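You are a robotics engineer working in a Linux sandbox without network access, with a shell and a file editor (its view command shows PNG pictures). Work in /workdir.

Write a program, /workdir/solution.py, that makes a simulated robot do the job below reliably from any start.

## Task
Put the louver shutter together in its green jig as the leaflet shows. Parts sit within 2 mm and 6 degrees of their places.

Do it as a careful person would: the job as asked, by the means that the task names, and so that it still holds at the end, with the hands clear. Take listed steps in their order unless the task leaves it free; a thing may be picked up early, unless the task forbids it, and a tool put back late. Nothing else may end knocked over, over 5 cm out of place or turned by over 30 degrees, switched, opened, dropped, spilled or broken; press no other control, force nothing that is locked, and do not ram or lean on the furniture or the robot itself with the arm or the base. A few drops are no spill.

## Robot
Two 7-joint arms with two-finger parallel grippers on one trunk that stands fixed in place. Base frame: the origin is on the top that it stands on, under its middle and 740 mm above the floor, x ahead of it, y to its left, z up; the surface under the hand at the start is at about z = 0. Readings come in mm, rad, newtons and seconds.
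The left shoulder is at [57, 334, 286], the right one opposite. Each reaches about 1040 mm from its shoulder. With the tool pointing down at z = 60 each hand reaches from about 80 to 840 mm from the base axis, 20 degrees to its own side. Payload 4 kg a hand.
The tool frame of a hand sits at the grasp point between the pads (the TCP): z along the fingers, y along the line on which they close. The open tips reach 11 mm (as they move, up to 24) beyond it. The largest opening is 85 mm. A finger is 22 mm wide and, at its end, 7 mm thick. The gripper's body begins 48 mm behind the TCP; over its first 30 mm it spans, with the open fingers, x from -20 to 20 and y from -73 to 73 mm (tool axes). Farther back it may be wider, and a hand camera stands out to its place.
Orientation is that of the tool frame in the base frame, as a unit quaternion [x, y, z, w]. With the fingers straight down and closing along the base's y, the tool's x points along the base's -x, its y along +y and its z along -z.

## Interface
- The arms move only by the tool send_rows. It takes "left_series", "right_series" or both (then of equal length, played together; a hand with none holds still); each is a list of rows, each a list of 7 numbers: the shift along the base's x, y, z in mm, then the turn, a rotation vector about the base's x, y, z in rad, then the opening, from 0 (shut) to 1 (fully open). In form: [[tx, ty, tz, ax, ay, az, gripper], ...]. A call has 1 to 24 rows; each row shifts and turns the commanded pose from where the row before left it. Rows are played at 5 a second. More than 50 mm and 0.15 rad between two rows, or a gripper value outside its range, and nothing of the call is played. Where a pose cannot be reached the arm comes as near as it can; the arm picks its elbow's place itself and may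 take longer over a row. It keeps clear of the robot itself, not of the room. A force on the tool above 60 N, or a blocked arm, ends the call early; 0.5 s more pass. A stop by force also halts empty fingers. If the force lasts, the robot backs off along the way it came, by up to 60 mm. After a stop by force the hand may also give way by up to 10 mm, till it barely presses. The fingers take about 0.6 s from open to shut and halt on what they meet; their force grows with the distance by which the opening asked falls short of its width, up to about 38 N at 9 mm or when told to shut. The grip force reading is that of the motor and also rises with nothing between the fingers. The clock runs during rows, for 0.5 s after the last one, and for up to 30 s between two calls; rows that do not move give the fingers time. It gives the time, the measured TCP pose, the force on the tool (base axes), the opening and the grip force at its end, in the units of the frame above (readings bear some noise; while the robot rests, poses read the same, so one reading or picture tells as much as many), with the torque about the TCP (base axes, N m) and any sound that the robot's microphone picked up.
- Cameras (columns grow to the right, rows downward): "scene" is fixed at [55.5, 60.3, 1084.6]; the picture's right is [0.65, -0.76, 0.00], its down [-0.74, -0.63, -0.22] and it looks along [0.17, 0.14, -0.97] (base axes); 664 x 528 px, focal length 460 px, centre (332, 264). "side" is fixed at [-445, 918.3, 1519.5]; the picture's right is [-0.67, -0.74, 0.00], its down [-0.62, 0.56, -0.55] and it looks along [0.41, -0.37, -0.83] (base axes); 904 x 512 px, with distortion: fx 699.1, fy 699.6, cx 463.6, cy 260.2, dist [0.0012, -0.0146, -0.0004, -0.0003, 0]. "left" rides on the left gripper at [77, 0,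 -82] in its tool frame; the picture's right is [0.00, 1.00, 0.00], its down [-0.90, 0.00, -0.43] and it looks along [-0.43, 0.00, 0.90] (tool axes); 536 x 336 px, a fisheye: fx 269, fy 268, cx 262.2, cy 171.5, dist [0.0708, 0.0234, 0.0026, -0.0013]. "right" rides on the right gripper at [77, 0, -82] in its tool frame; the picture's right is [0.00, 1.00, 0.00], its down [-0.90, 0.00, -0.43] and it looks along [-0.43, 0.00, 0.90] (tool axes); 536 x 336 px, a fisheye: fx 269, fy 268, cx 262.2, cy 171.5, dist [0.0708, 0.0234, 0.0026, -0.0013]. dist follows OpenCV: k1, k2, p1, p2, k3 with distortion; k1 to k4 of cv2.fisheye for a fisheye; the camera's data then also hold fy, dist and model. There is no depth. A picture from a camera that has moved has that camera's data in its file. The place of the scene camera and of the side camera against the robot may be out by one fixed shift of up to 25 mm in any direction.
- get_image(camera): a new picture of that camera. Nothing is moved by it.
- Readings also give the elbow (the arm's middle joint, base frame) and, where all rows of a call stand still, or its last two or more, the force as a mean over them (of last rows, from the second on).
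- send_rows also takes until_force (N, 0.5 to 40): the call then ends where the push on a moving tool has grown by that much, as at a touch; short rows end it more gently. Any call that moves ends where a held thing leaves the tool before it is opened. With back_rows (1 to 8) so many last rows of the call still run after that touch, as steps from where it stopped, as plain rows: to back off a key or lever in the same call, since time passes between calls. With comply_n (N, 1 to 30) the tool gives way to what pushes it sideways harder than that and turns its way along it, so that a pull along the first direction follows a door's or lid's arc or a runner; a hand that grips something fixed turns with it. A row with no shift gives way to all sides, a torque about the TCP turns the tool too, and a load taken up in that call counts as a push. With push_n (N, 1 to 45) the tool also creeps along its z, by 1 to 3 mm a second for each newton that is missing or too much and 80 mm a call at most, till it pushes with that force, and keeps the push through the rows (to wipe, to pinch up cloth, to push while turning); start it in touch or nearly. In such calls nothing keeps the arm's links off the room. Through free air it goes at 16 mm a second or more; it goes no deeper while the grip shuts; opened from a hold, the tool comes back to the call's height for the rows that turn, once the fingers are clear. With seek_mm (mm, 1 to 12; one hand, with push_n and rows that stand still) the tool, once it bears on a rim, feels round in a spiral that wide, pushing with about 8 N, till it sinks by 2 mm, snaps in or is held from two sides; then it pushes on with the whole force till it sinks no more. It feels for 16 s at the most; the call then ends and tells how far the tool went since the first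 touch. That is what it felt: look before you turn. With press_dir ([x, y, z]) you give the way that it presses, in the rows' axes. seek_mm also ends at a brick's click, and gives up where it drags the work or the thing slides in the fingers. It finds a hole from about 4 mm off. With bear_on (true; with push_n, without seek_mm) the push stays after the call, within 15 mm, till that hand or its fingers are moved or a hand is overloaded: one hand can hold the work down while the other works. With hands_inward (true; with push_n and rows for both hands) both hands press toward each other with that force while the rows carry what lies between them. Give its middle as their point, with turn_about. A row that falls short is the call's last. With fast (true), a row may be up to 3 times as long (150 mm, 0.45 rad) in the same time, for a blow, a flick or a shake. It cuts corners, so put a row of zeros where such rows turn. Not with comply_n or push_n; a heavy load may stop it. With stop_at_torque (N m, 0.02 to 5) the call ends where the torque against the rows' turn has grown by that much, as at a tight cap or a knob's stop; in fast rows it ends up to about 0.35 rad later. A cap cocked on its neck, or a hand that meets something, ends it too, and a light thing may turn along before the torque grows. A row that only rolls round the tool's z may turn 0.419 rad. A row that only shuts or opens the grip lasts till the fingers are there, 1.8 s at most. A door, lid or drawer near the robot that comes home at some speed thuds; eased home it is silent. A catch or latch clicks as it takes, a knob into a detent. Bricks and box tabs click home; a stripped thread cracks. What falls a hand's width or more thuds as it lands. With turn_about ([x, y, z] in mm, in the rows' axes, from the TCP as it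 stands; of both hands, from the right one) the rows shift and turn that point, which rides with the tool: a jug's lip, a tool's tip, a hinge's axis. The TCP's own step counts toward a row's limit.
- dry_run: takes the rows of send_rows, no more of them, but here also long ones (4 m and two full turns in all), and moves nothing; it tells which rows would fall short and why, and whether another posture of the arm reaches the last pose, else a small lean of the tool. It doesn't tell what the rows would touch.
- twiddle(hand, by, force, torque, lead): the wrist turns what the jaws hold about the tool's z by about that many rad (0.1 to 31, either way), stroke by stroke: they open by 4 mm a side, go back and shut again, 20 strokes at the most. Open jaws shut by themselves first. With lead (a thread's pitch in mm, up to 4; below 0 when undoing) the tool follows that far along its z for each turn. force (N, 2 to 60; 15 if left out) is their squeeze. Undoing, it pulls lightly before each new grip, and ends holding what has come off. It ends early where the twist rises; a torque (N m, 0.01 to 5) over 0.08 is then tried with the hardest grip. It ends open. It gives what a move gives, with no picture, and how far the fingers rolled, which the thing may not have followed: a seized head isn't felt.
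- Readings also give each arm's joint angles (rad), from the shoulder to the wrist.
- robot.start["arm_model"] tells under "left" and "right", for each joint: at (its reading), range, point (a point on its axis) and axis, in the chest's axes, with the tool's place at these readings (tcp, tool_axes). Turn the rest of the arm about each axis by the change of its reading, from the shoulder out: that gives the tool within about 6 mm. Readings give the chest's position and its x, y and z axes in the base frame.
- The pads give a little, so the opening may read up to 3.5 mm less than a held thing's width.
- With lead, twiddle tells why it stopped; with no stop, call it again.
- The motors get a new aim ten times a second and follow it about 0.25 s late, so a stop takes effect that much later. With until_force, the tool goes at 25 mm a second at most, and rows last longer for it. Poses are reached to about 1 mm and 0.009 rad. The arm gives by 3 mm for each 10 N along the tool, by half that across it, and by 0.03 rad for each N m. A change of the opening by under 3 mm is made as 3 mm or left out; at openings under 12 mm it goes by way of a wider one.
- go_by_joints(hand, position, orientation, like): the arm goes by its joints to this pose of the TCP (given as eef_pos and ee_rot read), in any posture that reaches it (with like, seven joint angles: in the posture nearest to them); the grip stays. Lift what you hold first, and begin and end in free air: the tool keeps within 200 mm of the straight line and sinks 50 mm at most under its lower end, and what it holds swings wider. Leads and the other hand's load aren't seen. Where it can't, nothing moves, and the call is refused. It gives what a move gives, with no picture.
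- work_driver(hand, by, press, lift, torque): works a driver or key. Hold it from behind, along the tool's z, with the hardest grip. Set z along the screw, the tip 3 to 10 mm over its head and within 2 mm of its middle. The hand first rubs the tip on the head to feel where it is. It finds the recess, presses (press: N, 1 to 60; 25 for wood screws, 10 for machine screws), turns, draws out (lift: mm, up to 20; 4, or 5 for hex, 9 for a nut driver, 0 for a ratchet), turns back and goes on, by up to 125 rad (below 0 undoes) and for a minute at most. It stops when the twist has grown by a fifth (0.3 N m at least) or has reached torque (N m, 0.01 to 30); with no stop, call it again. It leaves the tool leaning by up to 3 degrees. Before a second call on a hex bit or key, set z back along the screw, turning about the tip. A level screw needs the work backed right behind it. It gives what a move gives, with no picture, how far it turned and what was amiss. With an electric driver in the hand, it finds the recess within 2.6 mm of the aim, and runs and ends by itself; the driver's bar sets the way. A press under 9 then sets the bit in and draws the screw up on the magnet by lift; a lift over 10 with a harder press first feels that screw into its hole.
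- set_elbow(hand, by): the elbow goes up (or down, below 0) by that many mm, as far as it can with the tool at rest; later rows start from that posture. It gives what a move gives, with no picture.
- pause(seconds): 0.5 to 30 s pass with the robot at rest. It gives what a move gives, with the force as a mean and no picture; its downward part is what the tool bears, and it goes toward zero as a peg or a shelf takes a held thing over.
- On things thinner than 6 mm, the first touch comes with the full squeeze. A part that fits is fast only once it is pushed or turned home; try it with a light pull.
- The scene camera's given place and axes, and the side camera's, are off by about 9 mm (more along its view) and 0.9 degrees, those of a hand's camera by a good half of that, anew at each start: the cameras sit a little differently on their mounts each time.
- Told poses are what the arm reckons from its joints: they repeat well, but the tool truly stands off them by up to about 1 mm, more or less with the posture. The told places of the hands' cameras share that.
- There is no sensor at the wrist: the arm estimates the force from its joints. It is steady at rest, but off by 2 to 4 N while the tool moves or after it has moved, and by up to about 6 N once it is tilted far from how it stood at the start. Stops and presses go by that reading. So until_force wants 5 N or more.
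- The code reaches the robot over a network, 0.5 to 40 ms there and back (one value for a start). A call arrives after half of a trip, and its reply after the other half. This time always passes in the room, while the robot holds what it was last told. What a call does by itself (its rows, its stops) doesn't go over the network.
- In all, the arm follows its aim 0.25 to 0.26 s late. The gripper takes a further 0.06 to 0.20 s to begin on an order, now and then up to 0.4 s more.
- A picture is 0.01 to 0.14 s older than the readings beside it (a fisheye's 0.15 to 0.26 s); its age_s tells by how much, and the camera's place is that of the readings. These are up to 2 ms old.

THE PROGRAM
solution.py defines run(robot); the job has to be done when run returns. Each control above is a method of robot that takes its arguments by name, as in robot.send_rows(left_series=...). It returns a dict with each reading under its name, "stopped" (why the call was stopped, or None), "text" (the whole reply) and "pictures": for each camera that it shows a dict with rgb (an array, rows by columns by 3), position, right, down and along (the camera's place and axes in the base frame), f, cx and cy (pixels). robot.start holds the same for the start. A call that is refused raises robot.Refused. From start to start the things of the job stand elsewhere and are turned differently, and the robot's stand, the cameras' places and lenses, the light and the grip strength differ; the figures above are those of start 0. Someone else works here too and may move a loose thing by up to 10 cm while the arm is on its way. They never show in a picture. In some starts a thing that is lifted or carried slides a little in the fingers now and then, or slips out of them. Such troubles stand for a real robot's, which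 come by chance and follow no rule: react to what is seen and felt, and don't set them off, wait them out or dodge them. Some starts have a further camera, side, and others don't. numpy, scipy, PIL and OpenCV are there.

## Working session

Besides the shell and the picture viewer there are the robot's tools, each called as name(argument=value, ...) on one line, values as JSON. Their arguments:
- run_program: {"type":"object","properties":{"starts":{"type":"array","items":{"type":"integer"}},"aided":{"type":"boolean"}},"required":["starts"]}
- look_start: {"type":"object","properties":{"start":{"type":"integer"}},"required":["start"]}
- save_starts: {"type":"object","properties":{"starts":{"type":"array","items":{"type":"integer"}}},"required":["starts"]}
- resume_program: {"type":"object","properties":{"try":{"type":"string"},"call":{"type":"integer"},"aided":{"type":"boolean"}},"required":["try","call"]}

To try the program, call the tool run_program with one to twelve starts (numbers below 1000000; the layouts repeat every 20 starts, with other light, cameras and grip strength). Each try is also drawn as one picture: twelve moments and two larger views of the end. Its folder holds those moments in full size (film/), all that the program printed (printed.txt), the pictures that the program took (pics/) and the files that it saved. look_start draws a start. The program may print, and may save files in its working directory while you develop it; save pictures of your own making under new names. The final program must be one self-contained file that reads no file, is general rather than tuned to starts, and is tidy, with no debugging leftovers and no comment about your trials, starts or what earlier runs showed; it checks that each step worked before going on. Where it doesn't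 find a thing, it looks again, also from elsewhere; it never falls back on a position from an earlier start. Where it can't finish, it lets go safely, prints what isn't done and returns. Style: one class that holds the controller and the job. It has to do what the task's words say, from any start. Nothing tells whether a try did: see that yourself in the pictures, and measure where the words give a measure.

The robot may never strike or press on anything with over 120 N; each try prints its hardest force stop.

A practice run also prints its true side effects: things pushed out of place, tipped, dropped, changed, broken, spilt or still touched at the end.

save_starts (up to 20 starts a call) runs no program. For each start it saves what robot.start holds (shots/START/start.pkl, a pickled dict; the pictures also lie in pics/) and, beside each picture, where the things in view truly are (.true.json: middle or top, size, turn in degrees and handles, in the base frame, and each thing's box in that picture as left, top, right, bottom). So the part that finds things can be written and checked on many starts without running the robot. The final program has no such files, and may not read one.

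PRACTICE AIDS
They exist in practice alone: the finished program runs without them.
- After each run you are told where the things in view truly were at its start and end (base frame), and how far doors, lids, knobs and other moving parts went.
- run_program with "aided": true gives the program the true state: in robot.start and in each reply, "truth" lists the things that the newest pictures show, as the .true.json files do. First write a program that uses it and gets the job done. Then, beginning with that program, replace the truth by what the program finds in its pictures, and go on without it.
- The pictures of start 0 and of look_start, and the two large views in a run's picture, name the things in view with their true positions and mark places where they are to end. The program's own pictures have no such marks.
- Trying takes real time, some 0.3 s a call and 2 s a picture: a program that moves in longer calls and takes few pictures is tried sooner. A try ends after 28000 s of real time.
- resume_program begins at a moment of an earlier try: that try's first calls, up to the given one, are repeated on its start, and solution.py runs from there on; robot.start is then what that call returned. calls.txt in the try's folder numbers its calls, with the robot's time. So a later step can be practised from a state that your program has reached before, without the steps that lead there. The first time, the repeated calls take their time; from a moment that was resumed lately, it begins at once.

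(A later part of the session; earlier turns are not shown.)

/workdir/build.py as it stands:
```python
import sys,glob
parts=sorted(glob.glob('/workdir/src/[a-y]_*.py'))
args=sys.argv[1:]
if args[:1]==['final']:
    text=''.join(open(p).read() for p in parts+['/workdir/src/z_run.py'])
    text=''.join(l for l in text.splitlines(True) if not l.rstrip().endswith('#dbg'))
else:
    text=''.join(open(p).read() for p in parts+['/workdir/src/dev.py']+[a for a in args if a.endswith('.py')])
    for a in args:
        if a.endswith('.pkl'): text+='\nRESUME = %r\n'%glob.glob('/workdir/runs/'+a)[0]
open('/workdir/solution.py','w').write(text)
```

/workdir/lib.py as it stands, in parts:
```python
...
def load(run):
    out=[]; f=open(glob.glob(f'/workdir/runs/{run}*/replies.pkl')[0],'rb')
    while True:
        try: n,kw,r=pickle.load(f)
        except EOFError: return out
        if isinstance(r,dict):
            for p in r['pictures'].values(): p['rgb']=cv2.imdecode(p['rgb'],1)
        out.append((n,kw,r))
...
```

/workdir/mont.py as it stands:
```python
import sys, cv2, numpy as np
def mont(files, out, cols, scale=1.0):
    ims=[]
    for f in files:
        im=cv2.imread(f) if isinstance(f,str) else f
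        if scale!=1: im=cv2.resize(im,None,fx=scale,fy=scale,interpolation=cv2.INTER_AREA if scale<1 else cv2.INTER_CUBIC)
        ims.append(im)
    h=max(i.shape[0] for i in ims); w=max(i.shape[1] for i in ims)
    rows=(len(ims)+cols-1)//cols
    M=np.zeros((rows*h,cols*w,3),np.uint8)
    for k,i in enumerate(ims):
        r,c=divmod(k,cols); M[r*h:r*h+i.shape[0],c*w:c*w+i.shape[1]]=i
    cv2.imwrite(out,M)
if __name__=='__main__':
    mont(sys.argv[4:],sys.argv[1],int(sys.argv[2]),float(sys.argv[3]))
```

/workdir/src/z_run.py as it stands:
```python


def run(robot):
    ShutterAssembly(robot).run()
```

```bash
cd /workdir && cat src/e_class.py
```

```text
# ---------------------------------------------------------------- the controller and the job

TABLE_AREA = ((0, 780), (-660, 800))
SURVEY_HEIGHT = 320.0
SURVEY_STATIONS = ((480, 140, 250), (310, 10, 175), (480, 320, 120), (520, 470, 190), (360, 620, 260))
LOOK_HEIGHT = 56.0
ATTEMPTS = 5
MAX_ROWS = 24
FRAME_KINDS = ("hinge stile", "plain stile", "rail")


class ShutterAssembly:
    """Builds the shutter; a step that cannot be done raises RuntimeError."""

    def __init__(self, robot):
        self.robot = robot
        self.reading = robot.start
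        self.opening = {hand: FULL_OPENING for hand in HANDS}
        self.mount = {hand: Record(pose=np.eye(4), table=None) for hand in HANDS}
        self.roll_sense = {hand: np.sign(np.dot(arm["axis"][6], arm["tool_axes"][2]))
                           for hand, arm in robot.start["arm_model"].items() if hand in HANDS}
        self.held = {hand: None for hand in HANDS}
        self.active = None
        self.jig = None
        self.fixtures = []
        self.loose = []
        self.places = leaflet_places()

    def seated(self):
        return [place.item for place in self.places if place.item]

    def things(self):
        return self.fixtures + self.seated() + self.loose

    # ------------------------------------------------------------ moving

    def tool(self, hand):
        pose = shift(*self.reading[hand + "_eef_pos"])
        pose[:3, :3] = Rotation.from_quat(self.reading[hand + "_ee_rot"]).as_matrix()
        return pose

    def rows(self, hand, poses):
        share = self.opening[hand] / FULL_OPENING
        return [[*offset(a, b).tolist(), share] for a, b in zip([self.tool(hand)] + poses, poses)]

    def follow(self, hand, poses, **options):
        """Play the poses; tells whether the tool arrived without a stop."""
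        rows = self.rows(hand, poses)
        for first in range(0, len(rows), MAX_ROWS):
            series = rows[first:first + MAX_ROWS]
            self.reading = self.robot.send_rows(**{hand + "_series": series}, **options)
            distance, angle = gap(self.tool(hand), poses[first + len(series) - 1])
            if self.reading["stopped"] or distance > 8 or angle > 4:
                return False
        return True

    def arm_bodies(self, hand):
        tool, elbow = self.tool(hand), np.array(self.reading[hand + "_elbow"])
        return [(tool, gripper_boxes(self.reading[hand + "_width"])), limb(shoulder(hand), elbow, 55),
                limb(elbow, transform(tool, -WRIST_TO_TCP * Z), 50)]

    def obstacles(self, hand, but=None, arm=True):
        """What this hand and its load have to keep clear of, with or without the other arm."""
        room = bodies([item for item in self.things() if item is not but]) + [(np.eye(4), np.r_[TRUNK, TABLE])]
        return solids(room + arm * self.arm_bodies(HANDS[hand == "left"]))

    def passable(self, hand, path, points, scene, margin):
        """Whether the arm can follow the path while the points keep their distance."""
        arms = [posture(hand, pose) for pose in [self.tool(hand)] + path]
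        rolls = np.unwrap([arm.roll for arm in arms], period=360)
        joint = self.roll_sense[hand] * np.degrees(self.reading[hand + "_joint angles"][6])
        rolls += 360 * round((joint - rolls[0]) / 360)
        return (np.abs(rolls).max() <= max(ROLL_LIMIT, abs(rolls[0])) + 10
                and max(arm.strain for arm in arms) < max(1, arms[0].strain) + 0.1
                and all(clearance(transform(pose, points), scene) > margin for pose in path))

    def route(self, hand, goal):
        """A free path to the goal, as low and as direct as the room allows; None without one."""
        start, scene = self.tool(hand), self.obstacles(hand)
        points = gripper_skin(self.opening[hand])
        if self.held[hand]:
            load = self.held[hand]
            points = np.r_[points, transform(load.grip, skin(SHAPES[load.kind].boxes, 9))]
        margin = min(14, *(clearance(transform(pose, points), scene) - 2 for pose in (start, goal)))
        turn = Rotation.from_matrix(goal[:3, :3] @ start[:3, :3].T).as_quat()
        short = wrap(2 * np.degrees(np.arctan2(turn[2], turn[3])))
        for height, ahead, yaw in itertools.product((0, 110, 170, 240, 330, 420), (None, 340, 430),
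                                                    (short, short - np.copysign(360, short))):
            above, over = (moved(pose, max(height - pose[2, 3], 0) * Z) for pose in (start, goal))
            across = blend(above, over, yaw)
            if ahead:
                middle = across[len(across) // 2]
                detour = (ahead - middle[0, 3]) * X
                across = blend(above, over, yaw, steps=len(across) + int(abs(detour[0]) / 18) + 2)
                across = [moved(pose, detour * np.sin(np.pi * (k + 1) / len(across)))
                          for k, pose in enumerate(across)]
            path = blend(start, above) + across + blend(over, goal)
            if self.passable(hand, path, points, scene, margin):
                return path
        return None

    def travel(self, hand, goal):
        path = self.route(hand, goal)
        if path is None:
            raise RuntimeError(f"the {hand} hand has no free way to {goal[:3, 3].round()}")
        if not self.follow(hand, path):
            raise RuntimeError(f"the {hand} hand did not get through: {self.reading['stopped']}")
        droop = posture(hand, goal).elbow - self.reading[hand + "_elbow"][2]
        if droop > 10:
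            self.reading = self.robot.set_elbow(hand=hand, by=float(droop))
            print('  elbow', round(droop), np.degrees(self.reading[hand + '_joint angles']).round(), offset(goal, self.tool(hand)).round(2))  #dbg

    def park(self, hand):
        rest = shift(420, 580 * SIDE[hand], SURVEY_HEIGHT) @ spin(Z, 200 * SIDE[hand]) @ DOWN
        if gap(self.tool(hand), rest)[0] > 120:
            self.travel(hand, rest)

    # ------------------------------------------------------------ looking

    def picture(self, hand):
        self.reading = self.robot.pause(seconds=0.5)
        picture = self.robot.get_image(camera=hand)["pictures"][hand]
        own = gripper_boxes(self.reading[hand + "_width"])[:-BOXES_BEHIND_CAMERA]
        screens = [(self.tool(hand), own), (np.eye(4), TRUNK)] + self.arm_bodies(HANDS[hand == "left"])
        screens += bodies([item for item in self.fixtures if item.kind == "leaflet"])
        return make_view(picture, self.mount[hand], screens)

    def sweep(self):
        """Pictures of the whole table from both hands."""
        views = []
        for hand in HANDS:
            self.park(HANDS[hand == "left"])
            for x, y, yaw in SURVEY_STATIONS:
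                side = SIDE[hand]
                self.travel(hand, shift(x, y * side, SURVEY_HEIGHT) @ spin(Z, yaw * side) @ DOWN)
                views.append(self.picture(hand))
        return views

    def calibrate(self, views, reaches):
        """Fit the jig together with the true places of the cameras on the hands."""
        unknowns = [resting(self.jig, 20)] + [unknown(mount, 10, 1) for mount in self.mount.values()]
        for kind, stage in zip(("jig plate", "jig"), reaches):
            self.jig.kind = kind
            fit(views, [self.jig], self.things(), unknowns, stage)
            unknowns += [unknown(view.drift, 0.4, 0.06) for view in views]
            for view in views:
                mask_screens(view)

    def survey(self):
        """Find the jig, calibrate on it, and find all else on the table."""
        for hand in HANDS:
            tool = self.tool(hand)
            self.follow(hand, blend(tool, moved(tool, max(SURVEY_HEIGHT - tool[2, 3], 0) * Z)))
        views = self.sweep()
        for mount in self.mount.values():
            mount.table = table_colour([view for view in views if view.mount is mount])
        pose = find_jig(views, TABLE_AREA)
        if pose is None:
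            raise RuntimeError("the jig is not to be seen")
        self.jig = thing("jig", pose)
        self.calibrate(views, [(14, 9, 6), (4,)])
        leaflet = find_leaflet(views, self.jig)
        self.fixtures = [self.jig, leaflet, thing("wall", shift(leaflet.pose[0, 3]))]
        for view in views:
            view.screens += bodies([leaflet])
            view.drift.pose = np.eye(4)
        centre = self.jig.pose[:3, 3]
        for hand in HANDS[::-1]:
            self.park(HANDS[hand == "left"])
            home = np.degrees(np.arctan2(*(shoulder(hand) - centre)[1::-1]))
            for turn, height in ((-110, 200), (0, 150), (110, 200)):
                pose = shift(*centre[:2], height) @ spin(Z, home + turn) @ DOWN
                if self.route(hand, pose):
                    self.travel(hand, pose)
                    views.append(self.picture(hand))
        self.calibrate(views, [(10, 6, 4), (4, 3, 2, 2)])
        print('jig', pv(self.jig.pose), 'leaflet', pv(leaflet.pose), round(leaflet.evidence, 2), [pv(m.pose) for m in self.mount.values()])  #dbg
        for item in recognise(views, TABLE_AREA, FIXTURES, self.things()):
            if item.kind == "full rack":
                item.kind = "rack"
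                self.loose += [thing("slat", item.pose @ place) for place in RACK_PLACES]
            self.fixtures.append(item)
        self.take_in(recognise(views, TABLE_AREA, LOOSE_PARTS, self.things()))

    def take_in(self, found):
        """Add the best confirmed of the found parts, as far as such parts are missing."""
        for item in sorted(found, key=lambda item: -item.evidence):
            needed = sum(place.kind == item.kind and not place.item for place in self.places)
            if sum(other.kind == item.kind for other in self.loose) < needed:
                self.loose.append(item)

    def measure(self, view, item, guesses, spread):
        """Fit a part and the frame in the jig to one view; tells how well the part is confirmed."""
        best_fit(view, spread, self.things(), guesses, (10, 6, 3))
        frame = [other for other in self.seated() if other.kind in FRAME_KINDS and other is not item]
        unknowns = [spread, unknown(view.drift, 0.5, 0.08)]
        unknowns += [unknown(other, (0.4, 0.4, 0.05), (0.01, 0.01, 0.2)) for other in frame]
        fit([view], [item, self.jig] + frame, self.things(), unknowns, (3, 2))
        return evidence([view], item, self.things())

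    # ------------------------------------------------------------ planning a grip

    def best_stance(self, hand, tools, width, way, scene, shortfalls, bound):
        """The best of equivalent tool poses at which the fingers shut on or open from a part.

        The tool comes and goes along `way`. Gives None if none costs less than the bound.
        """
        best = None
        rated = [(effort(hand, [tool, moved(tool, 50 * way)]), tool) for tool in tools]
        for awkward, tool in sorted(rated, key=lambda pair: pair[0]):
            for shortfall, play in itertools.product(shortfalls, (5, 3.5, 2)):
                cost = awkward + 0.08 * (shortfall - shortfalls[0]) + 0.15 * (5 - play) ** 2
                for rise in (0, 20, 50):
                    if cost < bound:
                        pose = moved(tool, (shortfall + rise) * way)
                        cost += crowding(clearance(transform(pose, gripper_skin(width + 2 * play)), scene, 8))
                if cost < bound:
                    bound = cost
                    best = Record(cost=cost, tool=tool, opening=width + 2 * play, shortfall=shortfall)
        return best

    def plan_move(self, items, goal, shortfalls):
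        """The part, hand and grip that best bring one of the items to the goal; None without one."""
        best, bound = None, 40.0
        for item, hand in itertools.product(items, HANDS):
            kind, scene = PARTS[item.kind], self.obstacles(hand, but=item, arm=False)
            change = 0.3 * (hand != self.active)
            for grip in kind.grips:
                spare = bound - grip.cost - change - 0.2
                if spare <= 0:
                    break
                pick = self.best_stance(hand, [item.pose @ turn @ grip.tool for turn in kind.alike],
                                        kind.width, Z, scene, (0,), spare)
                drop = pick and self.best_stance(hand, [goal @ turn @ grip.tool for turn in kind.alike],
                                                 kind.width, goal[:3, 2], scene, shortfalls, spare - pick.cost)
                if drop:
                    bound = grip.cost + change + pick.cost + drop.cost
                    best = Record(item=item, hand=hand, pick=pick, drop=drop, cost=bound)
        return best

    # ------------------------------------------------------------ handling a part

    def set_opening(self, hand, opening):
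        self.opening[hand] = opening
        self.follow(hand, [self.tool(hand)] * 3)

    def trim(self, hand, goal):
        """Bring the tool as near to a close goal as the steps of the arm's aim allow."""
        for _ in range(4):
            miss = offset(self.tool(hand), goal) / AIM_STEP
            step = np.trunc(miss + 0.43 * np.sign(miss)) * AIM_STEP
            if not step.any():
                break
            end = moved(self.tool(hand), step[:3], step[3:])
            if not self.follow(hand, blend(self.tool(hand), end, stride=15) + [end]):
                raise RuntimeError(f"the {hand} hand fell short: {self.reading['stopped']}")

    def slide(self, hand, step, stride=14.0, **options):
        """Shift the tool along a straight line; tells whether it got all the way."""
        tool = self.tool(hand)
        return self.follow(hand, blend(tool, moved(tool, step), stride=stride), **options)

    def pick(self, plan):
        hand, item, kind = plan.hand, plan.item, PARTS[plan.item.kind]
        grip = inverse(item.pose) @ plan.pick.tool
        rise = LOOK_HEIGHT - transform(plan.pick.tool, gripper_skin(plan.pick.opening))[:, 2].min()
        self.take_over(hand)
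        self.opening[hand] = plan.pick.opening + 20
        self.travel(hand, moved(plan.pick.tool, rise * Z))
        view = self.picture(hand)
        before = item.pose  #dbg
        fit([view], [item], self.things(), [resting(item, 3)], (10, 6, 3, 2))
        seen = evidence([view], item, self.things())
        print('  look', round(seen, 2), pv(item.pose), 'moved', offset(before, item.pose)[:3].round(1))  #dbg
        if seen < 0.45:
            self.loose.remove(item)
            raise RuntimeError(f"the {item.kind} is not where it was")
        goal = item.pose @ grip
        self.opening[hand] = plan.pick.opening
        self.trim(hand, moved(goal, (self.tool(hand)[2, 3] - goal[2, 3]) * Z))
        self.slide(hand, (goal[2, 3] - self.tool(hand)[2, 3]) * Z, 5.0, until_force=10)
        if gap(self.tool(hand), goal)[0] > 3:
            raise RuntimeError(f"the fingers met something beside the {item.kind}")
        self.set_opening(hand, 0.0)
        print('  gripped', self.reading[hand + '_width'], self.reading[hand + '_grip_force'], self.reading[hand + '_ft_force'], pv(inverse(goal) @ self.tool(hand)))  #dbg
        if not max(kind.width - 4.5, 1.2) < self.reading[hand + "_width"] < kind.width + 2:
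            self.set_opening(hand, plan.pick.opening)
            raise RuntimeError(f"the fingers did not get the {item.kind}")
        self.loose.remove(item)
        item.grip = inverse(grip)
        self.held[hand] = item
        if not self.slide(hand, (rise + 5) * Z):
            raise RuntimeError(f"the {item.kind} did not come up: {self.reading['stopped']}")

    def measure_load(self, hand):
        """Find how the part sits in the fingers."""
        item, tool = self.held[hand], self.tool(hand)
        guesses = [tool @ shift(x, 0, z) @ spin(Y, pivot) @ item.grip
                   for x, z in ((0, 0), (0, 4), (4, 0), (-4, 0)) for pivot in (0, -4, 4, -8, 8)]
        item.pose = guesses[0]
        seen = self.measure(self.picture(hand), item, guesses, unknown(item, (2, 1, 3), (1, 3, 1), tool[:3, :3]))
        print('  in hand', round(seen, 2), pv(inverse(item.grip) @ inverse(tool) @ item.pose), self.reading[hand + '_width'], self.robot.true(item))  #dbg
        if seen < 0.4:
            raise RuntimeError(f"the {item.kind} is not seen in the hand")
        item.grip = inverse(tool) @ item.pose

    def insert(self, hand, goal, grip, stages):
        """Lower the load to the goal in stages; tells how high above it the load ends.

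        A stage shifts and tilts the load along the goal's x and y, and then lowers it to a height.
        """
        def height():
            return (inverse(goal) @ self.tool(hand) @ grip)[2, 3]

        for x, y, tilt, low in stages:
            self.trim(hand, goal @ shift(x, y, height()) @ spin(Y, tilt) @ inverse(grip))
            before = pv(inverse(goal) @ self.tool(hand) @ grip)  #dbg
            self.slide(hand, (low - height()) * goal[:3, 2], 1.3, until_force=12)
            print('  insert', before, '->', pv(inverse(goal) @ self.tool(hand) @ grip), self.reading[hand + '_ft_force'])  #dbg
            if height() > max(low, 0) + 2.5:
                break
        return height()

    def seat(self, plan, place):
        hand, item, kind = plan.hand, plan.item, PARTS[place.kind]
        way = (self.jig.pose @ place.pose)[:3, 2]
        turn = inverse(matching_pose(place, self.jig)) @ plan.drop.tool @ item.grip
        self.travel(hand, moved(plan.drop.tool, (kind.entry + kind.hover) * way))
        for side in (1, -1, 1):
            self.measure_load(hand)
            goal = matching_pose(place, self.jig)
            self.slide(hand, (6 - kind.hover) * way)
            stages = [(x * side, y, tilt * side, low) for x, y, tilt, low in kind.stages]
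            height = self.insert(hand, goal, item.grip @ inverse(turn), stages + [(0, 0, 0, plan.drop.shortfall or -1.5)])
            if height < plan.drop.shortfall + 2.5:
                break
            self.slide(hand, (kind.entry + kind.hover - height) * way)
        else:
            raise RuntimeError(f"{place.name} does not go in")
        self.set_opening(hand, plan.drop.opening)
        item.pose = goal @ turn
        self.held[hand], place.item = None, item
        self.slide(hand, (50 - height) * way)

    def confirm(self, hand, place):
        item, tool = place.item, self.tool(hand)
        upright = Rotation.align_vectors([-Z], [tool[:3, 2]])[0].as_rotvec()
        self.travel(hand, moved(tool, (100 - tool[2, 3]) * Z, upright))
        way = (self.jig.pose @ place.pose)[:3, :3]
        guesses = [moved(item.pose, rise * way[:, 2]) for rise in np.arange(0, PARTS[place.kind].shortfalls[-1] + 1, 2.0)]
        seen = self.measure(self.picture(hand), item, guesses, unknown(item, (1, 1, 8), (1, 1, 1), way))
        print('  confirm', round(seen, 2), pv(inverse(self.jig.pose @ place.pose) @ nearest_alike(item, self.jig.pose @ place.pose)), self.robot.true(item))  #dbg

    def take_over(self, hand):
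        self.park(HANDS[hand == "left"])
        self.active = hand

    def fill(self, place):
        items = [item for item in self.loose if item.kind == place.kind]
        t0 = _time.process_time()  #dbg
        plan = self.plan_move(items, matching_pose(place, self.jig), PARTS[place.kind].shortfalls)
        if not plan:
            raise RuntimeError(f"no way to bring {place.name}")
        print(place.name, 'call', self.robot.n, plan.hand, 'cost %.1f %.1f %.1f' % (plan.cost, plan.pick.cost, plan.drop.cost), 'grip', pv(inverse(plan.item.pose) @ plan.pick.tool), plan.pick.opening, plan.drop.opening, plan.drop.shortfall, 'cpu %.1f' % (_time.process_time() - t0))  #dbg
        self.pick(plan)
        self.seat(plan, place)
        self.confirm(plan.hand, place)

    def run(self):
        if not self.jig:  #dbg
            self.survey()
        for place in self.places:
            if not place.item:
                self.robot.checkpoint(self)  #dbg
                self.fill(place)
```

```bash
cd /workdir && python3 build.py && cat lib.py rp.py && ls runs exp
```

```text
import glob,pickle,sys,time
_time=time
for _p in sorted(glob.glob('/workdir/src/[a-y]_*.py')): exec(compile(open(_p).read(),_p,'exec'))
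np.set_printoptions(precision=2,suppress=True,linewidth=170)
def load(run):
    out=[]; f=open(glob.glob(f'/workdir/runs/{run}*/replies.pkl')[0],'rb')
    while True:
        try: n,kw,r=pickle.load(f)
        except EOFError: return out
        if isinstance(r,dict):
            for p in r['pictures'].values(): p['rgb']=cv2.imdecode(p['rgb'],1)
        out.append((n,kw,r))
class End(Exception): pass
class Replay:
    class Refused(Exception): pass
    def __init__(s,run,stop=None): s.log=load(run); s.start=s.log[0][2]; s.n=0; s.stop=stop
    def checkpoint(s,job): pass
    def true(s,item): return ''
    def __getattr__(s,name):
        def call(**kw):
            if s.n+1>=len(s.log) or s.n==s.stop: raise End()
            s.n+=1; n,k,r=s.log[s.n]
            if n!=name: raise End(f'diverged at {s.n}: {n} vs {name}')
            if isinstance(r,str): raise s.Refused(r)
            return r
        return call
def pv(p):
    return '(%.1f %.1f %.1f | %.1f %.1f %.1f)'%(*p[:3,3],*Rotation.from_matrix(p[:3,:3]).as_euler('xyz',degrees=True))
def draw(view,items,others=(),s=2,crop=None):
    im=cv2.resize(view.rgb[...,::-1].astype(np.uint8),None,fx=s,fy=s,interpolation=cv2.INTER_CUBIC)
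    edge=cv2.Canny(cv2.resize((view.clear>.99).astype(np.uint8)*255,None,fx=s,fy=s),50,100)>0; im[edge]=(255,0,0)
    for m in match_all([view],list(items),list(others),2):
        px=project(view,transform(m.item.pose,m.points))
        for a,w,e in zip(px,m.weights,m.error):
            cv2.circle(im,tuple(np.round((a+.5)*s-.5).astype(int)),1 if s>2 else 0,(0,255,255) if w>0 and abs(e)<1.2 else (255,0,255),-1)
    return im
# replay a (resumed) run offline and draw each measure(): python3 rp.py RUN [STATE]
from lib import *
import mont
run=sys.argv[1]; rob=Replay(run)
if len(sys.argv)>2:
    job=ShutterAssembly.__new__(ShutterAssembly); vars(job).update(pickle.load(open(glob.glob('runs/'+sys.argv[2])[0],'rb')),robot=rob,reading=rob.start)
    if 'left_eef_pos' not in job.reading: job.reading=rob.pause(seconds=.5)
    fresh=leaflet_places()
    for a,b in zip(fresh,job.places): a.item=b.item
    job.places=fresh
else: job=ShutterAssembly(rob)
ims=[]; orig=ShutterAssembly.measure
def measure(self,view,item,*a,**k):
    r=orig(self,view,item,*a,**k)
    its=[item,self.jig]+[o for o in self.seated() if o is not item]
    ims.append(draw(view,its,self.things(),3)); cv2.imwrite('v/m%d.png'%len(ims),ims[-1]); print('   -> v/m%d.png'%len(ims),item.kind,pv(item.pose)); return r
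ShutterAssembly.measure=measure
try: job.run()
except (End,RuntimeError) as e: print('end',e)
exp:
fresh.py
press.py
touch.py
track1.py

runs:
002_start1
003_start3
004_start3
006_start3
007_start0
007_start3
008_start10
008_start16
008_start24
008_start31
008_start32
008_start7
009_start3
010_start3
011_start3
012_start3
013_start3
014_start3
015_start3
016_start3
017_start3
018_start3
019_start3
```

run_program(starts=[1,2,5,6], aided=true)

```text
start 1: the program ran to its end; ended at 23 s after 10 calls; force stops 0; side effects: none; picture: runs/020_start1/film.png
truly, at the start (base frame, mm): hinge stile middle [379.0, 398.0, 14.0], turned -178.0 degrees; plain stile middle [486.0, 472.0, 14.0], turned -4.0 degrees; shutter rail middle [419.0, -162.0, 14.0], turned 4.0 degrees; cover strip middle [393.0, 536.0, 5.0], turned 1.0 degrees; shutter rail middle [554.0, -214.0, 14.0], turned 139.0 degrees; cover strip middle [295.0, 620.0, 5.0], turned 168.0 degrees; corner peg middle [430.0, -40.0, 19.0], turned -44.0 degrees; corner peg middle [111.0, -21.0, 19.0], turned 143.0 degrees; corner peg middle [355.0, -31.0, 19.0], turned -152.0 degrees; corner peg middle [315.0, -16.0, 19.0], turned 136.0 degrees; louver slat middle [302.0, -76.0, 22.0], turned -90.0 degrees; louver slat middle [302.0, -104.0, 22.0], turned -90.0 degrees; louver slat middle [302.0, -132.0, 22.0], turned -90.0 degrees; louver slat middle [302.0, -160.0, 22.0], turned -90.0 degrees; louver slat middle [302.0, -188.0, 22.0], turned -90.0 degrees; louver slat middle [302.0, -216.0, 22.0], turned -90.0 degrees
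truly, at the end (base frame, mm): hinge stile middle [379.0, 398.0, 14.0], turned -178.0 degrees; plain stile middle [486.0, 472.0, 14.0], turned -4.0 degrees; shutter rail middle [419.0, -162.0, 14.0], turned 4.0 degrees; cover strip middle [393.0, 536.0, 5.0], turned 1.0 degrees; shutter rail middle [554.0, -214.0, 14.0], turned 139.0 degrees; cover strip middle [295.0, 620.0, 5.0], turned 168.0 degrees; corner peg middle [430.0, -40.0, 19.0], turned -44.0 degrees; corner peg middle [111.0, -21.0, 19.0], turned 143.0 degrees; corner peg middle [355.0, -31.0, 19.0], turned -152.0 degrees; corner peg middle [315.0, -16.0, 19.0], turned 136.0 degrees; louver slat middle [302.0, -76.0, 22.0], turned -90.0 degrees; louver slat middle [302.0, -104.0, 22.0], turned -90.0 degrees; louver slat middle [302.0, -132.0, 22.0], turned -90.0 degrees; louver slat middle [302.0, -160.0, 22.0], turned -90.0 degrees; louver slat middle [302.0, -188.0, 22.0], turned -90.0 degrees; louver slat middle [302.0, -216.0, 22.0], turned -90.0 degrees
  elbow 20 [ 171.  -26.  131.   79.   19.   83. -109.] [-0.3   0.9   0.2  -0.01  0.   -0.  ]
Traceback (most recent call last):
  File "solution.py", line 1192, in run
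    experiment(job) if 'experiment' in globals() else job.run()
                                                      ~~~~~~~^^
  File "solution.py", line 1136, in run
    self.survey()
    ~~~~~~~~~~~^^
  File "solution.py", line 919, in survey
    views = self.sweep()
  File "solution.py", line 900, in sweep
    self.travel(hand, shift(x, y * side, SURVEY_HEIGHT) @ spin(Z, yaw * side) @ DOWN)
    ~~~~~~~~~~~^^^^^^^^^^^^^^^^^^^^^^^^^^^^^^^^^^^^^^^^^^^^^^^^^^^^^^^^^^^^^^^^^^^^^^
  File "solution.py", line 872, in travel
    raise RuntimeError(f"the {hand} hand did not get through: {self.reading['stopped']}")
RuntimeError: the left hand did not get through: None

calls 10 real 6 cpu 1 robot t 22.6

start 2: the program ran to its end; ended at 290 s after 164 calls; force stops 0; side effects: none; picture: runs/020_start2/film.png
truly, at the start (base frame, mm): hinge stile middle [336.0, 249.0, 14.0], turned -173.0 degrees; plain stile middle [392.0, 334.0, 14.0], turned 179.0 degrees; shutter rail middle [425.0, -277.0, 14.0], turned -3.0 degrees; cover strip middle [333.0, 390.0, 5.0], turned 2.0 degrees; shutter rail middle [544.0, -366.0, 14.0], turned -153.0 degrees; cover strip middle [324.0, 499.0, 5.0], turned -173.0 degrees; corner peg middle [489.0, -180.0, 19.0], turned 100.0 degrees; corner peg middle [210.0, -32.0, 19.0], turned -62.0 degrees; corner peg middle [482.0, -95.0, 19.0], turned -34.0 degrees; corner peg middle [465.0, 94.0, 19.0], turned -44.0 degrees; louver slat middle [302.0, -226.0, 22.0], turned -90.0 degrees; louver slat middle [302.0, -254.0, 22.0], turned -90.0 degrees; louver slat middle [302.0, -282.0, 22.0], turned -90.0 degrees; louver slat middle [302.0, -310.0, 22.0], turned -90.0 degrees; louver slat middle [302.0, -338.0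, 22.0], turned -90.0 degrees; louver slat middle [302.0, -366.0, 22.0], turned -90.0 degrees
truly, at the end (base frame, mm): hinge stile middle [256.0, 20.0, 26.0], turned -90.0 degrees; plain stile middle [415.0, 20.0, 26.0], turned -90.0 degrees; shutter rail middle [337.0, -110.0, 26.0], turned -90.0 degrees; cover strip middle [333.0, 390.0, 5.0], turned 2.0 degrees; shutter rail middle [337.0, 150.0, 26.0], turned -90.0 degrees; cover strip middle [324.0, 499.0, 5.0], turned -173.0 degrees; corner peg middle [489.0, -180.0, 19.0], turned 100.0 degrees; corner peg middle [210.0, -32.0, 19.0], turned -62.0 degrees; corner peg middle [482.0, -95.0, 19.0], turned -34.0 degrees; corner peg middle [465.0, 94.0, 19.0], turned -44.0 degrees; louver slat middle [302.0, -226.0, 22.0], turned -90.0 degrees; louver slat middle [302.0, -254.0, 22.0], turned -90.0 degrees; louver slat middle [302.0, -282.0, 22.0], turned -90.0 degrees; louver slat middle [302.0, -310.0, 22.0], turned -90.0 degrees; louver slat middle [302.0, -338.0, 22.0], turned -90.0 degrees; louver slat middle [302.0, -366.0, 22.0], turned -90.0 degrees
5 -0.5 -0.6 | 0.0 -0.1 -0.0)
  elbow 21 [ 47.  37.  19. 109. -40.  35. -89.] [ 0.69  0.77  0.89 -0.   -0.    0.  ]
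  in hand 0.9 (0.1 -0.1 -0.3 | -0.2 0.1 0.0) 34.0 true-est [-0.7  0.4 -0.6] tilt 0
  insert (-0.5 0.3 16.7 | -0.0 0.1 0.1) -> (0.1 0.4 0.4 | -0.2 0.1 0.1) [-0.4, -0.8, 4.8]
  elbow 13 [  54.   36.   20.  100.  -15.   47. -117.] [ 0.2  0.3 -0.6  0.  -0.  -0. ]
  confirm 0.92 (-0.2 0.2 0.8 | 0.1 -0.1 -0.0) true-est [-0.1 -0.2 -0.9] tilt 0
rail 1 call 103 right cost 0.5 0.0 0.0 grip (-12.0 -0.0 16.5 | 180.0 0.0 180.0) 50 50 0 cpu 0.1
  look 0.88 (543.6 -366.3 14.0 | -0.0 -0.0 116.7) moved [-0.6  0.6  0. ]
  gripped 40.1 28.3 [1.9, 0.7, 1.7] (1.0 0.3 0.1 | -0.1 0.1 0.1)
  in hand 0.85 (1.1 0.2 0.5 | -0.0 -1.9 -0.4) 40.1 true-est [ 0.2 -0.4 -0.3] tilt 3
  insert (-1.5 1.4 21.8 | 0.0 3.0 0.2) -> (-1.3 1.6 14.5 | 0.0 2.9 0.1) [0.7, 2.6, -0.6]
  insert (1.2 1.5 14.3 | 0.0 3.0 0.1) -> (0.5 2.0 8.5 | 0.0 2.9 0.2) [1.6, 1.3, -0.4]
  insert (-0.5 0.0 8.0 | 0.1 0.0 -0.1) -> (-0.2 -0.3 0.6 | 0.2 -0.5 -0.2) [0.8, 3.4, 3.5]
  confirm 0.86 (0.0 -0.4 0.5 | 0.0 -0.3 0.0) true-est [ 0.1 -0.7 -0.5] tilt 0
rail 2 call 131 right cost 0.5 0.2 0.0 grip (4.7 0.0 18.3 | 180.0 12.0 -0.0) 50 50 0 cpu 0.0
  look 0.88 (425.4 -277.6 14.0 | 0.0 0.0 87.1) moved [0.3 0.6 0. ]
  gripped 40.1 28.5 [1.0, 2.2, 0.5] (-0.6 0.2 -0.4 | 0.1 -0.1 0.2)
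  in hand 0.83 (0.9 -0.5 0.1 | 0.1 -0.0 0.1) 40.1 true-est [-0.1  0.9 -0.8] tilt 0
  insert (-0.8 1.9 19.8 | -0.0 3.1 -0.2) -> (-0.3 2.2 14.1 | 0.1 3.1 -0.2) [-0.6, 1.8, -1.9]
  insert (1.8 2.2 13.7 | -0.0 3.1 -0.2) -> (1.7 1.8 8.1 | -0.0 3.1 -0.2) [0.9, 1.9, -1.4]
  insert (-0.3 0.1 8.7 | 0.2 -0.2 -0.1) -> (-0.2 0.2 0.4 | -0.0 -0.2 -0.1) [0.4, 1.0, 4.8]
  confirm 0.88 (-0.6 0.7 0.6 | 0.0 0.2 -0.1) true-est [-0.6  1.  -0.6] tilt 0
peg 1 call 161 right cost 0.3 0.0 0.3 grip (-0.0 0.0 28.4 | -180.0 0.0 -105.0) 19.7 19.7 6 cpu 0.3
  look 0.15 (463.9 93.5 19.0 | -0.0 -0.0 157.1) moved [-0.7 -0.4  0. ]
Traceback (most recent call last):
  File "solution.py", line 1192, in run
    experiment(job) if 'experiment' in globals() else job.run()
                                                      ~~~~~~~^^
  File "solution.py", line 1140, in run
    self.fill(place)
    ~~~~~~~~~^^^^^^^
  File "solution.py", line 1130, in fill
    self.pick(plan)
    ~~~~~~~~~^^^^^^
  File "solution.py", line 1042, in pick
    raise RuntimeError(f"the {item.kind} is not where it was")
RuntimeError: the peg is not where it was

calls 164 real 146 cpu 35 robot t 289.8

start 5: the program ran to its end; ended at 364 s after 226 calls; force stops 0; side effects: door peg3 is still touched; picture: runs/020_start5/film.png
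truly, at the start (base frame, mm): hinge stile middle [325.0, 349.0, 14.0], turned 174.0 degrees; plain stile middle [344.0, 426.0, 14.0], turned 177.0 degrees; shutter rail middle [276.0, -367.0, 14.0], turned -101.0 degrees; cover strip middle [348.0, 532.0, 5.0], turned -16.0 degrees; shutter rail middle [580.0, -275.0, 14.0], turned -158.0 degrees; cover strip middle [295.0, 646.0, 5.0], turned -175.0 degrees; corner peg middle [459.0, -106.0, 19.0], turned 66.0 degrees; corner peg middle [298.0, -95.0, 19.0], turned 28.0 degrees; corner peg middle [414.0, 16.0, 19.0], turned 29.0 degrees; corner peg middle [464.0, 245.0, 19.0], turned -88.0 degrees; louver slat middle [252.0, -126.0, 22.0], turned -90.0 degrees; louver slat middle [252.0, -154.0, 22.0], turned -90.0 degrees; louver slat middle [252.0, -182.0, 22.0], turned -90.0 degrees; louver slat middle [252.0, -210.0, 22.0], turned -90.0 degrees; louver slat middle [252.0, -238.0, 22.0], turned -90.0 degrees; louver slat middle [252.0, -266.0, 22.0], turned -90.0 degrees
truly, at the end (base frame, mm): hinge stile middle [206.0, 120.0, 26.0], turned -90.0 degrees; plain stile middle [365.0, 120.0, 26.0], turned -90.0 degrees; shutter rail middle [286.0, -9.0, 26.0], turned -90.0 degrees; cover strip middle [348.0, 532.0, 5.0], turned -16.0 degrees; shutter rail middle [286.0, 252.0, 26.0], turned -89.0 degrees; cover strip middle [295.0, 646.0, 5.0], turned -175.0 degrees; corner peg middle [209.0, 251.0, 34.0], turned 147.0 degrees; corner peg middle [208.0, -9.0, 34.0], turned 86.0 degrees; corner peg middle [414.0, 16.0, 19.0], turned 29.0 degrees; corner peg middle [366.0, 253.0, 90.0], turned -93.0 degrees; louver slat middle [252.0, -126.0, 22.0], turned -90.0 degrees; louver slat middle [252.0, -154.0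, 22.0], turned -90.0 degrees; louver slat middle [252.0, -182.0, 22.0], turned -90.0 degrees; louver slat middle [252.0, -210.0, 22.0], turned -90.0 degrees; louver slat middle [252.0, -238.0, 22.0], turned -90.0 degrees; louver slat middle [252.0, -266.0, 22.0], turned -90.0 degrees
0)
  in hand 0.8 (-0.6 0.1 0.8 | -0.0 0.6 0.0) 40.0 true-est [ 0.5  0.8 -0.4] tilt 0
  insert (-1.2 1.5 20.4 | -0.3 2.9 0.2) -> (-1.3 1.5 14.4 | -0.2 2.8 0.2) [0.5, -1.0, -0.7]
  insert (1.5 1.7 13.9 | -0.3 3.1 0.2) -> (1.3 1.6 8.3 | -0.2 2.9 0.2) [1.0, -0.7, 0.5]
  insert (0.1 0.3 7.6 | -0.4 -0.2 0.0) -> (-0.4 0.2 0.5 | -0.3 0.2 0.0) [-0.9, -1.8, 5.7]
  confirm 0.9 (-0.3 -0.5 0.5 | 0.0 0.2 0.0) true-est [ 0.1  0.2 -0.4] tilt 0
peg 1 call 171 right cost 0.3 0.0 0.3 grip (0.0 0.0 28.4 | 180.0 0.0 -45.0) 19.7 19.7 6 cpu 0.3
  look 0.91 (458.7 -105.4 19.0 | 0.0 0.0 71.9) moved [-0.3 -0.1 -0. ]
  gripped 10.0 36.1 [-1.7, -1.2, 1.7] (-0.1 0.0 0.0 | 0.4 0.1 0.1)
  elbow 13 [ 68.  50. -16.  66.  14.  66.  20.] [-0.87  0.08  0.01 -0.   -0.   -0.01]
  in hand 0.5 (-0.4 -0.2 -0.6 | 0.5 0.5 0.0) 10.0 true-est [-0.   0.1  0.6] tilt 1
  insert (-0.3 -0.5 30.9 | -0.2 -0.1 0.1) -> (-0.4 -1.1 8.4 | -0.3 -0.0 0.1) [-1.8, -3.1, 4.1]
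  confirm 0.4 (-0.5 1.4 0.4 | -0.0 0.0 -0.0) true-est [-1.2  0.6 -0.4] tilt 0
peg 2 call 194 right cost 0.9 0.0 0.3 grip (6.1 1.6 30.4 | 180.0 15.0 15.0) 19.7 19.7 6 cpu 0.6
  look 0.47 (297.3 -94.5 19.0 | 0.0 0.0 42.5) moved [-0.   0.4 -0. ]
  gripped 10.0 36.2 [0.5, -1.9, 1.6] (0.5 -0.2 -0.8 | -0.0 0.2 -0.1)
  in hand 0.88 (-1.0 -0.6 -0.2 | -1.0 1.3 0.0) 10.0 true-est [-0.5  0.1 -1. ] tilt 1
  insert (-0.7 -0.5 30.8 | -0.2 0.3 -0.2) -> (-0.4 -0.6 7.0 | -0.3 0.1 -0.2) [1.7, -1.7, 2.2]
  confirm 0.4 (-0.7 0.5 -0.4 | 0.0 -0.1 -0.0) true-est [-0.1  0.2  0.4] tilt 0
peg 3 call 216 right cost 0.9 0.0 0.3 grip (-6.1 1.6 30.4 | 180.0 -15.0 -15.0) 19.7 19.7 6 cpu 0.3
  look 0.74 (463.3 245.5 19.0 | 0.0 -0.0 65.1) moved [-0.5 -0.6 -0. ]
  gripped 10.0 35.1 [-1.3, -2.2, 2.4] (0.1 0.2 -0.1 | -0.1 -0.2 0.1)
  in hand 0.25 (0.3 0.3 -0.6 | 0.5 0.1 -0.0) 10.0 true-est [ 0.1 -1.   0.9] tilt 1
Traceback (most recent call last):
  File "solution.py", line 1192, in run
    experiment(job) if 'experiment' in globals() else job.run()
                                                      ~~~~~~~^^
  File "solution.py", line 1140, in run
    self.fill(place)
    ~~~~~~~~~^^^^^^^
  File "solution.py", line 1131, in fill
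    self.seat(plan, place)
    ~~~~~~~~~^^^^^^^^^^^^^
  File "solution.py", line 1095, in seat
    self.measure_load(hand)
    ~~~~~~~~~~~~~~~~~^^^^^^
  File "solution.py", line 1069, in measure_load
    raise RuntimeError(f"the {item.kind} is not seen in the hand")
RuntimeError: the peg is not seen in the hand

calls 226 real 182 cpu 39 robot t 364.1

start 6: the program ran to its end; ended at 223 s after 119 calls; force stops 0; side effects: none; picture: runs/020_start6/film.png
truly, at the start (base frame, mm): hinge stile middle [339.0, 154.0, 14.0], turned -180.0 degrees; plain stile middle [303.0, 237.0, 14.0], turned 179.0 degrees; shutter rail middle [423.0, -413.0, 14.0], turned 1.0 degrees; cover strip middle [271.0, 446.0, 5.0], turned -169.0 degrees; shutter rail middle [501.0, -398.0, 14.0], turned 4.0 degrees; cover strip middle [558.0, 330.0, 5.0], turned -10.0 degrees; corner peg middle [512.0, -50.0, 19.0], turned -48.0 degrees; corner peg middle [484.0, 39.0, 19.0], turned 82.0 degrees; corner peg middle [392.0, -287.0, 19.0], turned 70.0 degrees; corner peg middle [530.0, 40.0, 19.0], turned -82.0 degrees; louver slat middle [302.0, -326.0, 22.0], turned -90.0 degrees; louver slat middle [302.0, -354.0, 22.0], turned -90.0 degrees; louver slat middle [302.0, -382.0, 22.0], turned -90.0 degrees; louver slat middle [302.0, -410.0, 22.0], turned -90.0 degrees; louver slat middle [302.0, -438.0, 22.0], turned -90.0 degrees; louver slat middle [302.0, -466.0, 22.0], turned -90.0 degrees
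truly, at the end (base frame, mm): hinge stile middle [256.0, -80.0, 26.0], turned -90.0 degrees; plain stile middle [415.0, -80.0, 26.0], turned -90.0 degrees; shutter rail middle [423.0, -413.0, 14.0], turned 1.0 degrees; cover strip middle [271.0, 446.0, 5.0], turned -169.0 degrees; shutter rail middle [501.0, -399.0, 14.0], turned -3.0 degrees; cover strip middle [558.0, 330.0, 5.0], turned -10.0 degrees; corner peg middle [512.0, -50.0, 19.0], turned -48.0 degrees; corner peg middle [484.0, 39.0, 19.0], turned 82.0 degrees; corner peg middle [392.0, -287.0, 19.0], turned 70.0 degrees; corner peg middle [530.0, 40.0, 19.0], turned -82.0 degrees; louver slat middle [302.0, -326.0, 22.0], turned -90.0 degrees; louver slat middle [302.0, -354.0, 22.0], turned -90.0 degrees; louver slat middle [302.0, -382.0, 22.0], turned -90.0 degrees; louver slat middle [302.0, -410.0, 22.0], turned -90.0 degrees; louver slat middle [302.0, -438.0, 22.0], turned -90.0 degrees; louver slat middle [302.0, -466.0, 22.0], turned -90.0 degrees
.  ]
  elbow 15 [ 47.  31. -15.  86.   8.  64. 103.] [-0.23  0.11 -0.3   0.   -0.   -0.01]
  elbow 19 [ 72.  31.  25.  87. -14.  65. -97.] [ 0.17  0.21  0.2  -0.    0.   -0.  ]
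jig (336.3 -80.1 12.0 | -0.0 0.0 -0.1) leaflet (550.1 -79.9 6.0 | 0.0 30.0 -0.1) 0.88 ['(-2.9 2.3 1.2 | 0.3 0.5 0.0)', '(-2.0 0.9 4.8 | 0.2 0.3 -0.1)']
hinge stile call 61 right cost 0.7 0.0 0.1 grip (-4.8 0.0 17.0 | -180.0 12.0 -180.0) 44 44 0 cpu 0.1
  look 0.81 (338.7 150.3 14.1 | -0.0 -0.0 180.0) moved [ 0.  -1.4  0. ]
  gripped 34.0 43.7 [0.7, 0.2, 1.8] (0.5 0.2 -0.9 | -0.2 0.1 -0.3)
  in hand 0.86 (-0.1 -0.0 -1.1 | 1.3 -0.4 -0.3) 34.0 true-est [-0.4  0.5 -0.1] tilt 0
  insert (0.2 0.3 15.2 | 0.0 0.0 -0.1) -> (-0.2 0.1 0.5 | 0.2 -0.1 -0.1) [1.0, -1.7, 7.5]
  confirm 0.84 (0.1 -0.2 0.6 | -0.0 -0.1 -0.0) true-est [-0.2  0.6 -0.6] tilt 0
plain stile call 85 right cost 0.2 0.0 0.1 grip (0.0 -0.0 15.2 | 180.0 0.0 180.0) 44 44 0 cpu 0.0
  look 0.91 (302.5 235.9 14.0 | -0.0 -0.0 179.0) moved [-0.2 -1.5  0. ]
  gripped 34.0 43.3 [0.0, -1.0, 1.5] (-0.3 -0.2 1.0 | -0.3 0.2 -0.2)
  elbow 10 [ 25.  38. -15. 107.  15.  37.  40.] [-0.1   1.12  0.38  0.    0.   -0.01]
  in hand 0.9 (-1.1 0.4 0.9 | -0.1 -0.3 -0.1) 34.0 true-est [-0.   0.4 -0.3] tilt 0
  insert (0.7 -0.0 17.2 | 0.2 0.0 -0.1) -> (0.2 -0.1 0.5 | 0.0 0.0 -0.0) [0.1, 0.7, 5.0]
  confirm 0.92 (0.2 -0.5 0.7 | 0.2 0.0 -0.0) true-est [-0.5  1.2 -0.6] tilt 0
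rail 1 call 109 right cost 0.2 0.1 0.0 grip (-12.0 0.0 16.5 | 180.0 0.0 180.0) 50 50 0 cpu 0.1
  elbow 12 [  1.  36.  18. 105. -16.  41. -61.] [ 1.72 -0.05 -0.66  0.   -0.    0.  ]
  look 0.92 (499.2 -398.0 14.0 | -0.0 -0.0 94.1) moved [-0.8  0.5  0. ]
  gripped 40.0 43.5 [2.4, 1.6, 2.3] (-0.4 0.2 -1.1 | 0.1 -0.1 -0.1)
   [119] stopped in row 4 (right hand): the held thing left the tool; the commanded pose is now the
Traceback (most recent call last):
  File "solution.py", line 1192, in run
    experiment(job) if 'experiment' in globals() else job.run()
                                                      ~~~~~~~^^
  File "solution.py", line 1140, in run
    self.fill(place)
    ~~~~~~~~~^^^^^^^
  File "solution.py", line 1130, in fill
    self.pick(plan)
    ~~~~~~~~~^^^^^^
  File "solution.py", line 1058, in pick
    raise RuntimeError(f"the {item.kind} did not come up: {self.reading['stopped']}")
RuntimeError: the rail did not come up: stopped in row 4 (right hand): the held thing left the tool; the commanded pose is now the measured one

calls 119 real 115 cpu 33 robot t 223.2
```

```bash
cd /workdir && cat joints.py; python3 - <<'E'
from lib import *
log=load('020_start1')
for i,(n,kw,r) in enumerate(log):
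    if isinstance(r,dict) and 'left_eef_pos' in r:
        print(i,n,list(kw),np.round(r['left_eef_pos']),np.degrees(r['left_joint angles']).round(),np.round(r['left_elbow']),'|',np.round(r['right_eef_pos']),np.degrees(r['right_joint angles']).round())
print(log[-1][2]['text'][:900])
print(np.degrees(log[0][2]['arm_model']['left']['range']).round())
E
```

```text
from lib import *
log=load(sys.argv[1]); a,b=int(sys.argv[2]),int(sys.argv[3]); last={}
def tool(r,h):
    p=shift(*r[h+'_eef_pos']); p[:3,:3]=Rotation.from_quat(r[h+'_ee_rot']).as_matrix(); return p
for i,(n,kw,r) in enumerate(log):
    if isinstance(r,dict) and 'left_eef_pos' in r and a<=i<=b:
        for h in HANDS:
            q=np.degrees(r[h+'_joint angles'])
            if h not in last or abs(q-last[h]).max()>8:
                T=tool(r,h); w=T[:3,3]-310*T[:3,2]-shoulder(h); sp=np.linalg.norm(w)
                q2=90-np.degrees(np.arcsin(w[2]/sp))-np.degrees(np.arccos(np.clip((sp**2+420.8**2-314.3**2)/(2*sp*420.8),-1,1)))
                print(i,n[:4],h[0],T[:3,3].round().astype(int),q.round().astype(int),'q2',round(q2),'roll',round(posture(h,T).roll),"strain %.1f"%posture(h,T).strain,'elbow',np.round(r[h+'_elbow']).astype(int)); last[h]=q
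0 start [] [458. 348. 310.] [124. -45.  80.  93.  44.  95. 136.] [233. 567. 588.] | [374. -37. 299.] [ 38.  18.  -6.  87.   2.  76. 135.]
1 send_rows ['left_series'] [458. 349. 320.] [124. -45.  79.  92.  44.  96. 137.] [231. 564. 591.] | [374. -37. 299.] [ 38.  18.  -6.  87.   2.  76. 135.]
2 send_rows ['right_series'] [458. 348. 320.] [124. -45.  79.  92.  44.  96. 137.] [232. 564. 590.] | [374. -37. 321.] [ 38.  17.  -7.  84.   2.  79. 135.]
3 send_rows ['right_series'] [458. 348. 320.] [124. -45.  79.  92.  44.  96. 137.] [232. 564. 590.] | [ 431. -454.  320.] [ 7. 12. 33. 92. -7. 78. 53.]
4 send_rows ['right_series'] [458. 348. 320.] [124. -45.  79.  92.  44.  96. 137.] [232. 564. 590.] | [ 420. -580.  320.] [ -5.  21.  44.  84. -14.  81.  29.]
5 send_rows ['left_series'] [473. 208. 321.] [160. -22. 131.  85.  16.  81. -19.] [208. 366. 679.] | [ 420. -580.  320.] [ -5.  21.  44.  84. -14.  81.  29.]
6 send_rows ['left_series'] [480. 141. 320.] [ 168.  -28.  124.   80.   23.   84. -112.] [253. 357. 659.] | [ 420. -580.  320.] [ -5.  21.  44.  84. -14.  81.  29.]
7 set_elbow ['hand', 'by'] [480. 141. 320.] [ 171.  -26.  131.   79.   19.   83. -109.] [241. 343. 666.] | [ 420. -580.  320.] [ -5.  21.  44.  84. -14.  81.  29.]
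8 pause ['seconds'] [480. 141. 320.] [ 171.  -26.  131.   79.   19.   83. -109.] [241. 343. 666.] | [ 420. -580.  320.] [ -5.  21.  44.  84. -14.  81.  29.]
10 send_rows ['left_series'] [325.  23. 320.] [175. -33.  94.  91.  33.  87. -84.] [284. 336. 642.] | [ 420. -580.  320.] [ -5.  21.  44.  84. -14.  81.  29.]
t: 22.6
left_eef_pos: [325.4, 23.0, 320.1]
left_ee_rot: [1.0, 0.019, 0.003, 0.003]
left_ft_force: [0.4, -0.4, -0.4]
left_torque: [0.28, -0.04, -0.03]
left_width: 85.0
left_grip_force: 0.2
left_joint angles: [3.058, -0.576, 1.649, 1.581, 0.579, 1.513, -1.466]
left_elbow: [284.0, 336.0, 642.0]
left hand out of reach, approached as far as the arm can: row 12 (row 12: joint 1 at its end (1 is at the shoulder); short by 20.0 mm and 0.122 rad)
right_eef_pos: [420.1, -579.8, 319.8]
right_ee_rot: [0.985, -0.174, 0.002, -0.001]
right_ft_force: [0.6, 0.9, 0.0]
right_torque: [-0.05, 0.35, 0.08]
right_width: 85.0
right_grip_force: 0.2
right_joint angles: [-0.086, 0.358, 0.766, 1.464, -0.253, 1.417, 0.508]
right_elbow: [210.0, -350.2, 678.2]
left joints allow a turn about the tool's z of: [4.538, -1.571]
chest position: [-0.0, 0.0, 285.9]
chest axes: [[1.0, 0.0, 0.0], [0.0, 1.0, 0.0], [0.0, 0.0, 1.0]
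[[-175.  175.]
 [-126.  126.]
 [-175.  175.]
 [   2.  145.]
 [-175.  175.]
 [-117.  117.]
 [-175.  175.]]
```

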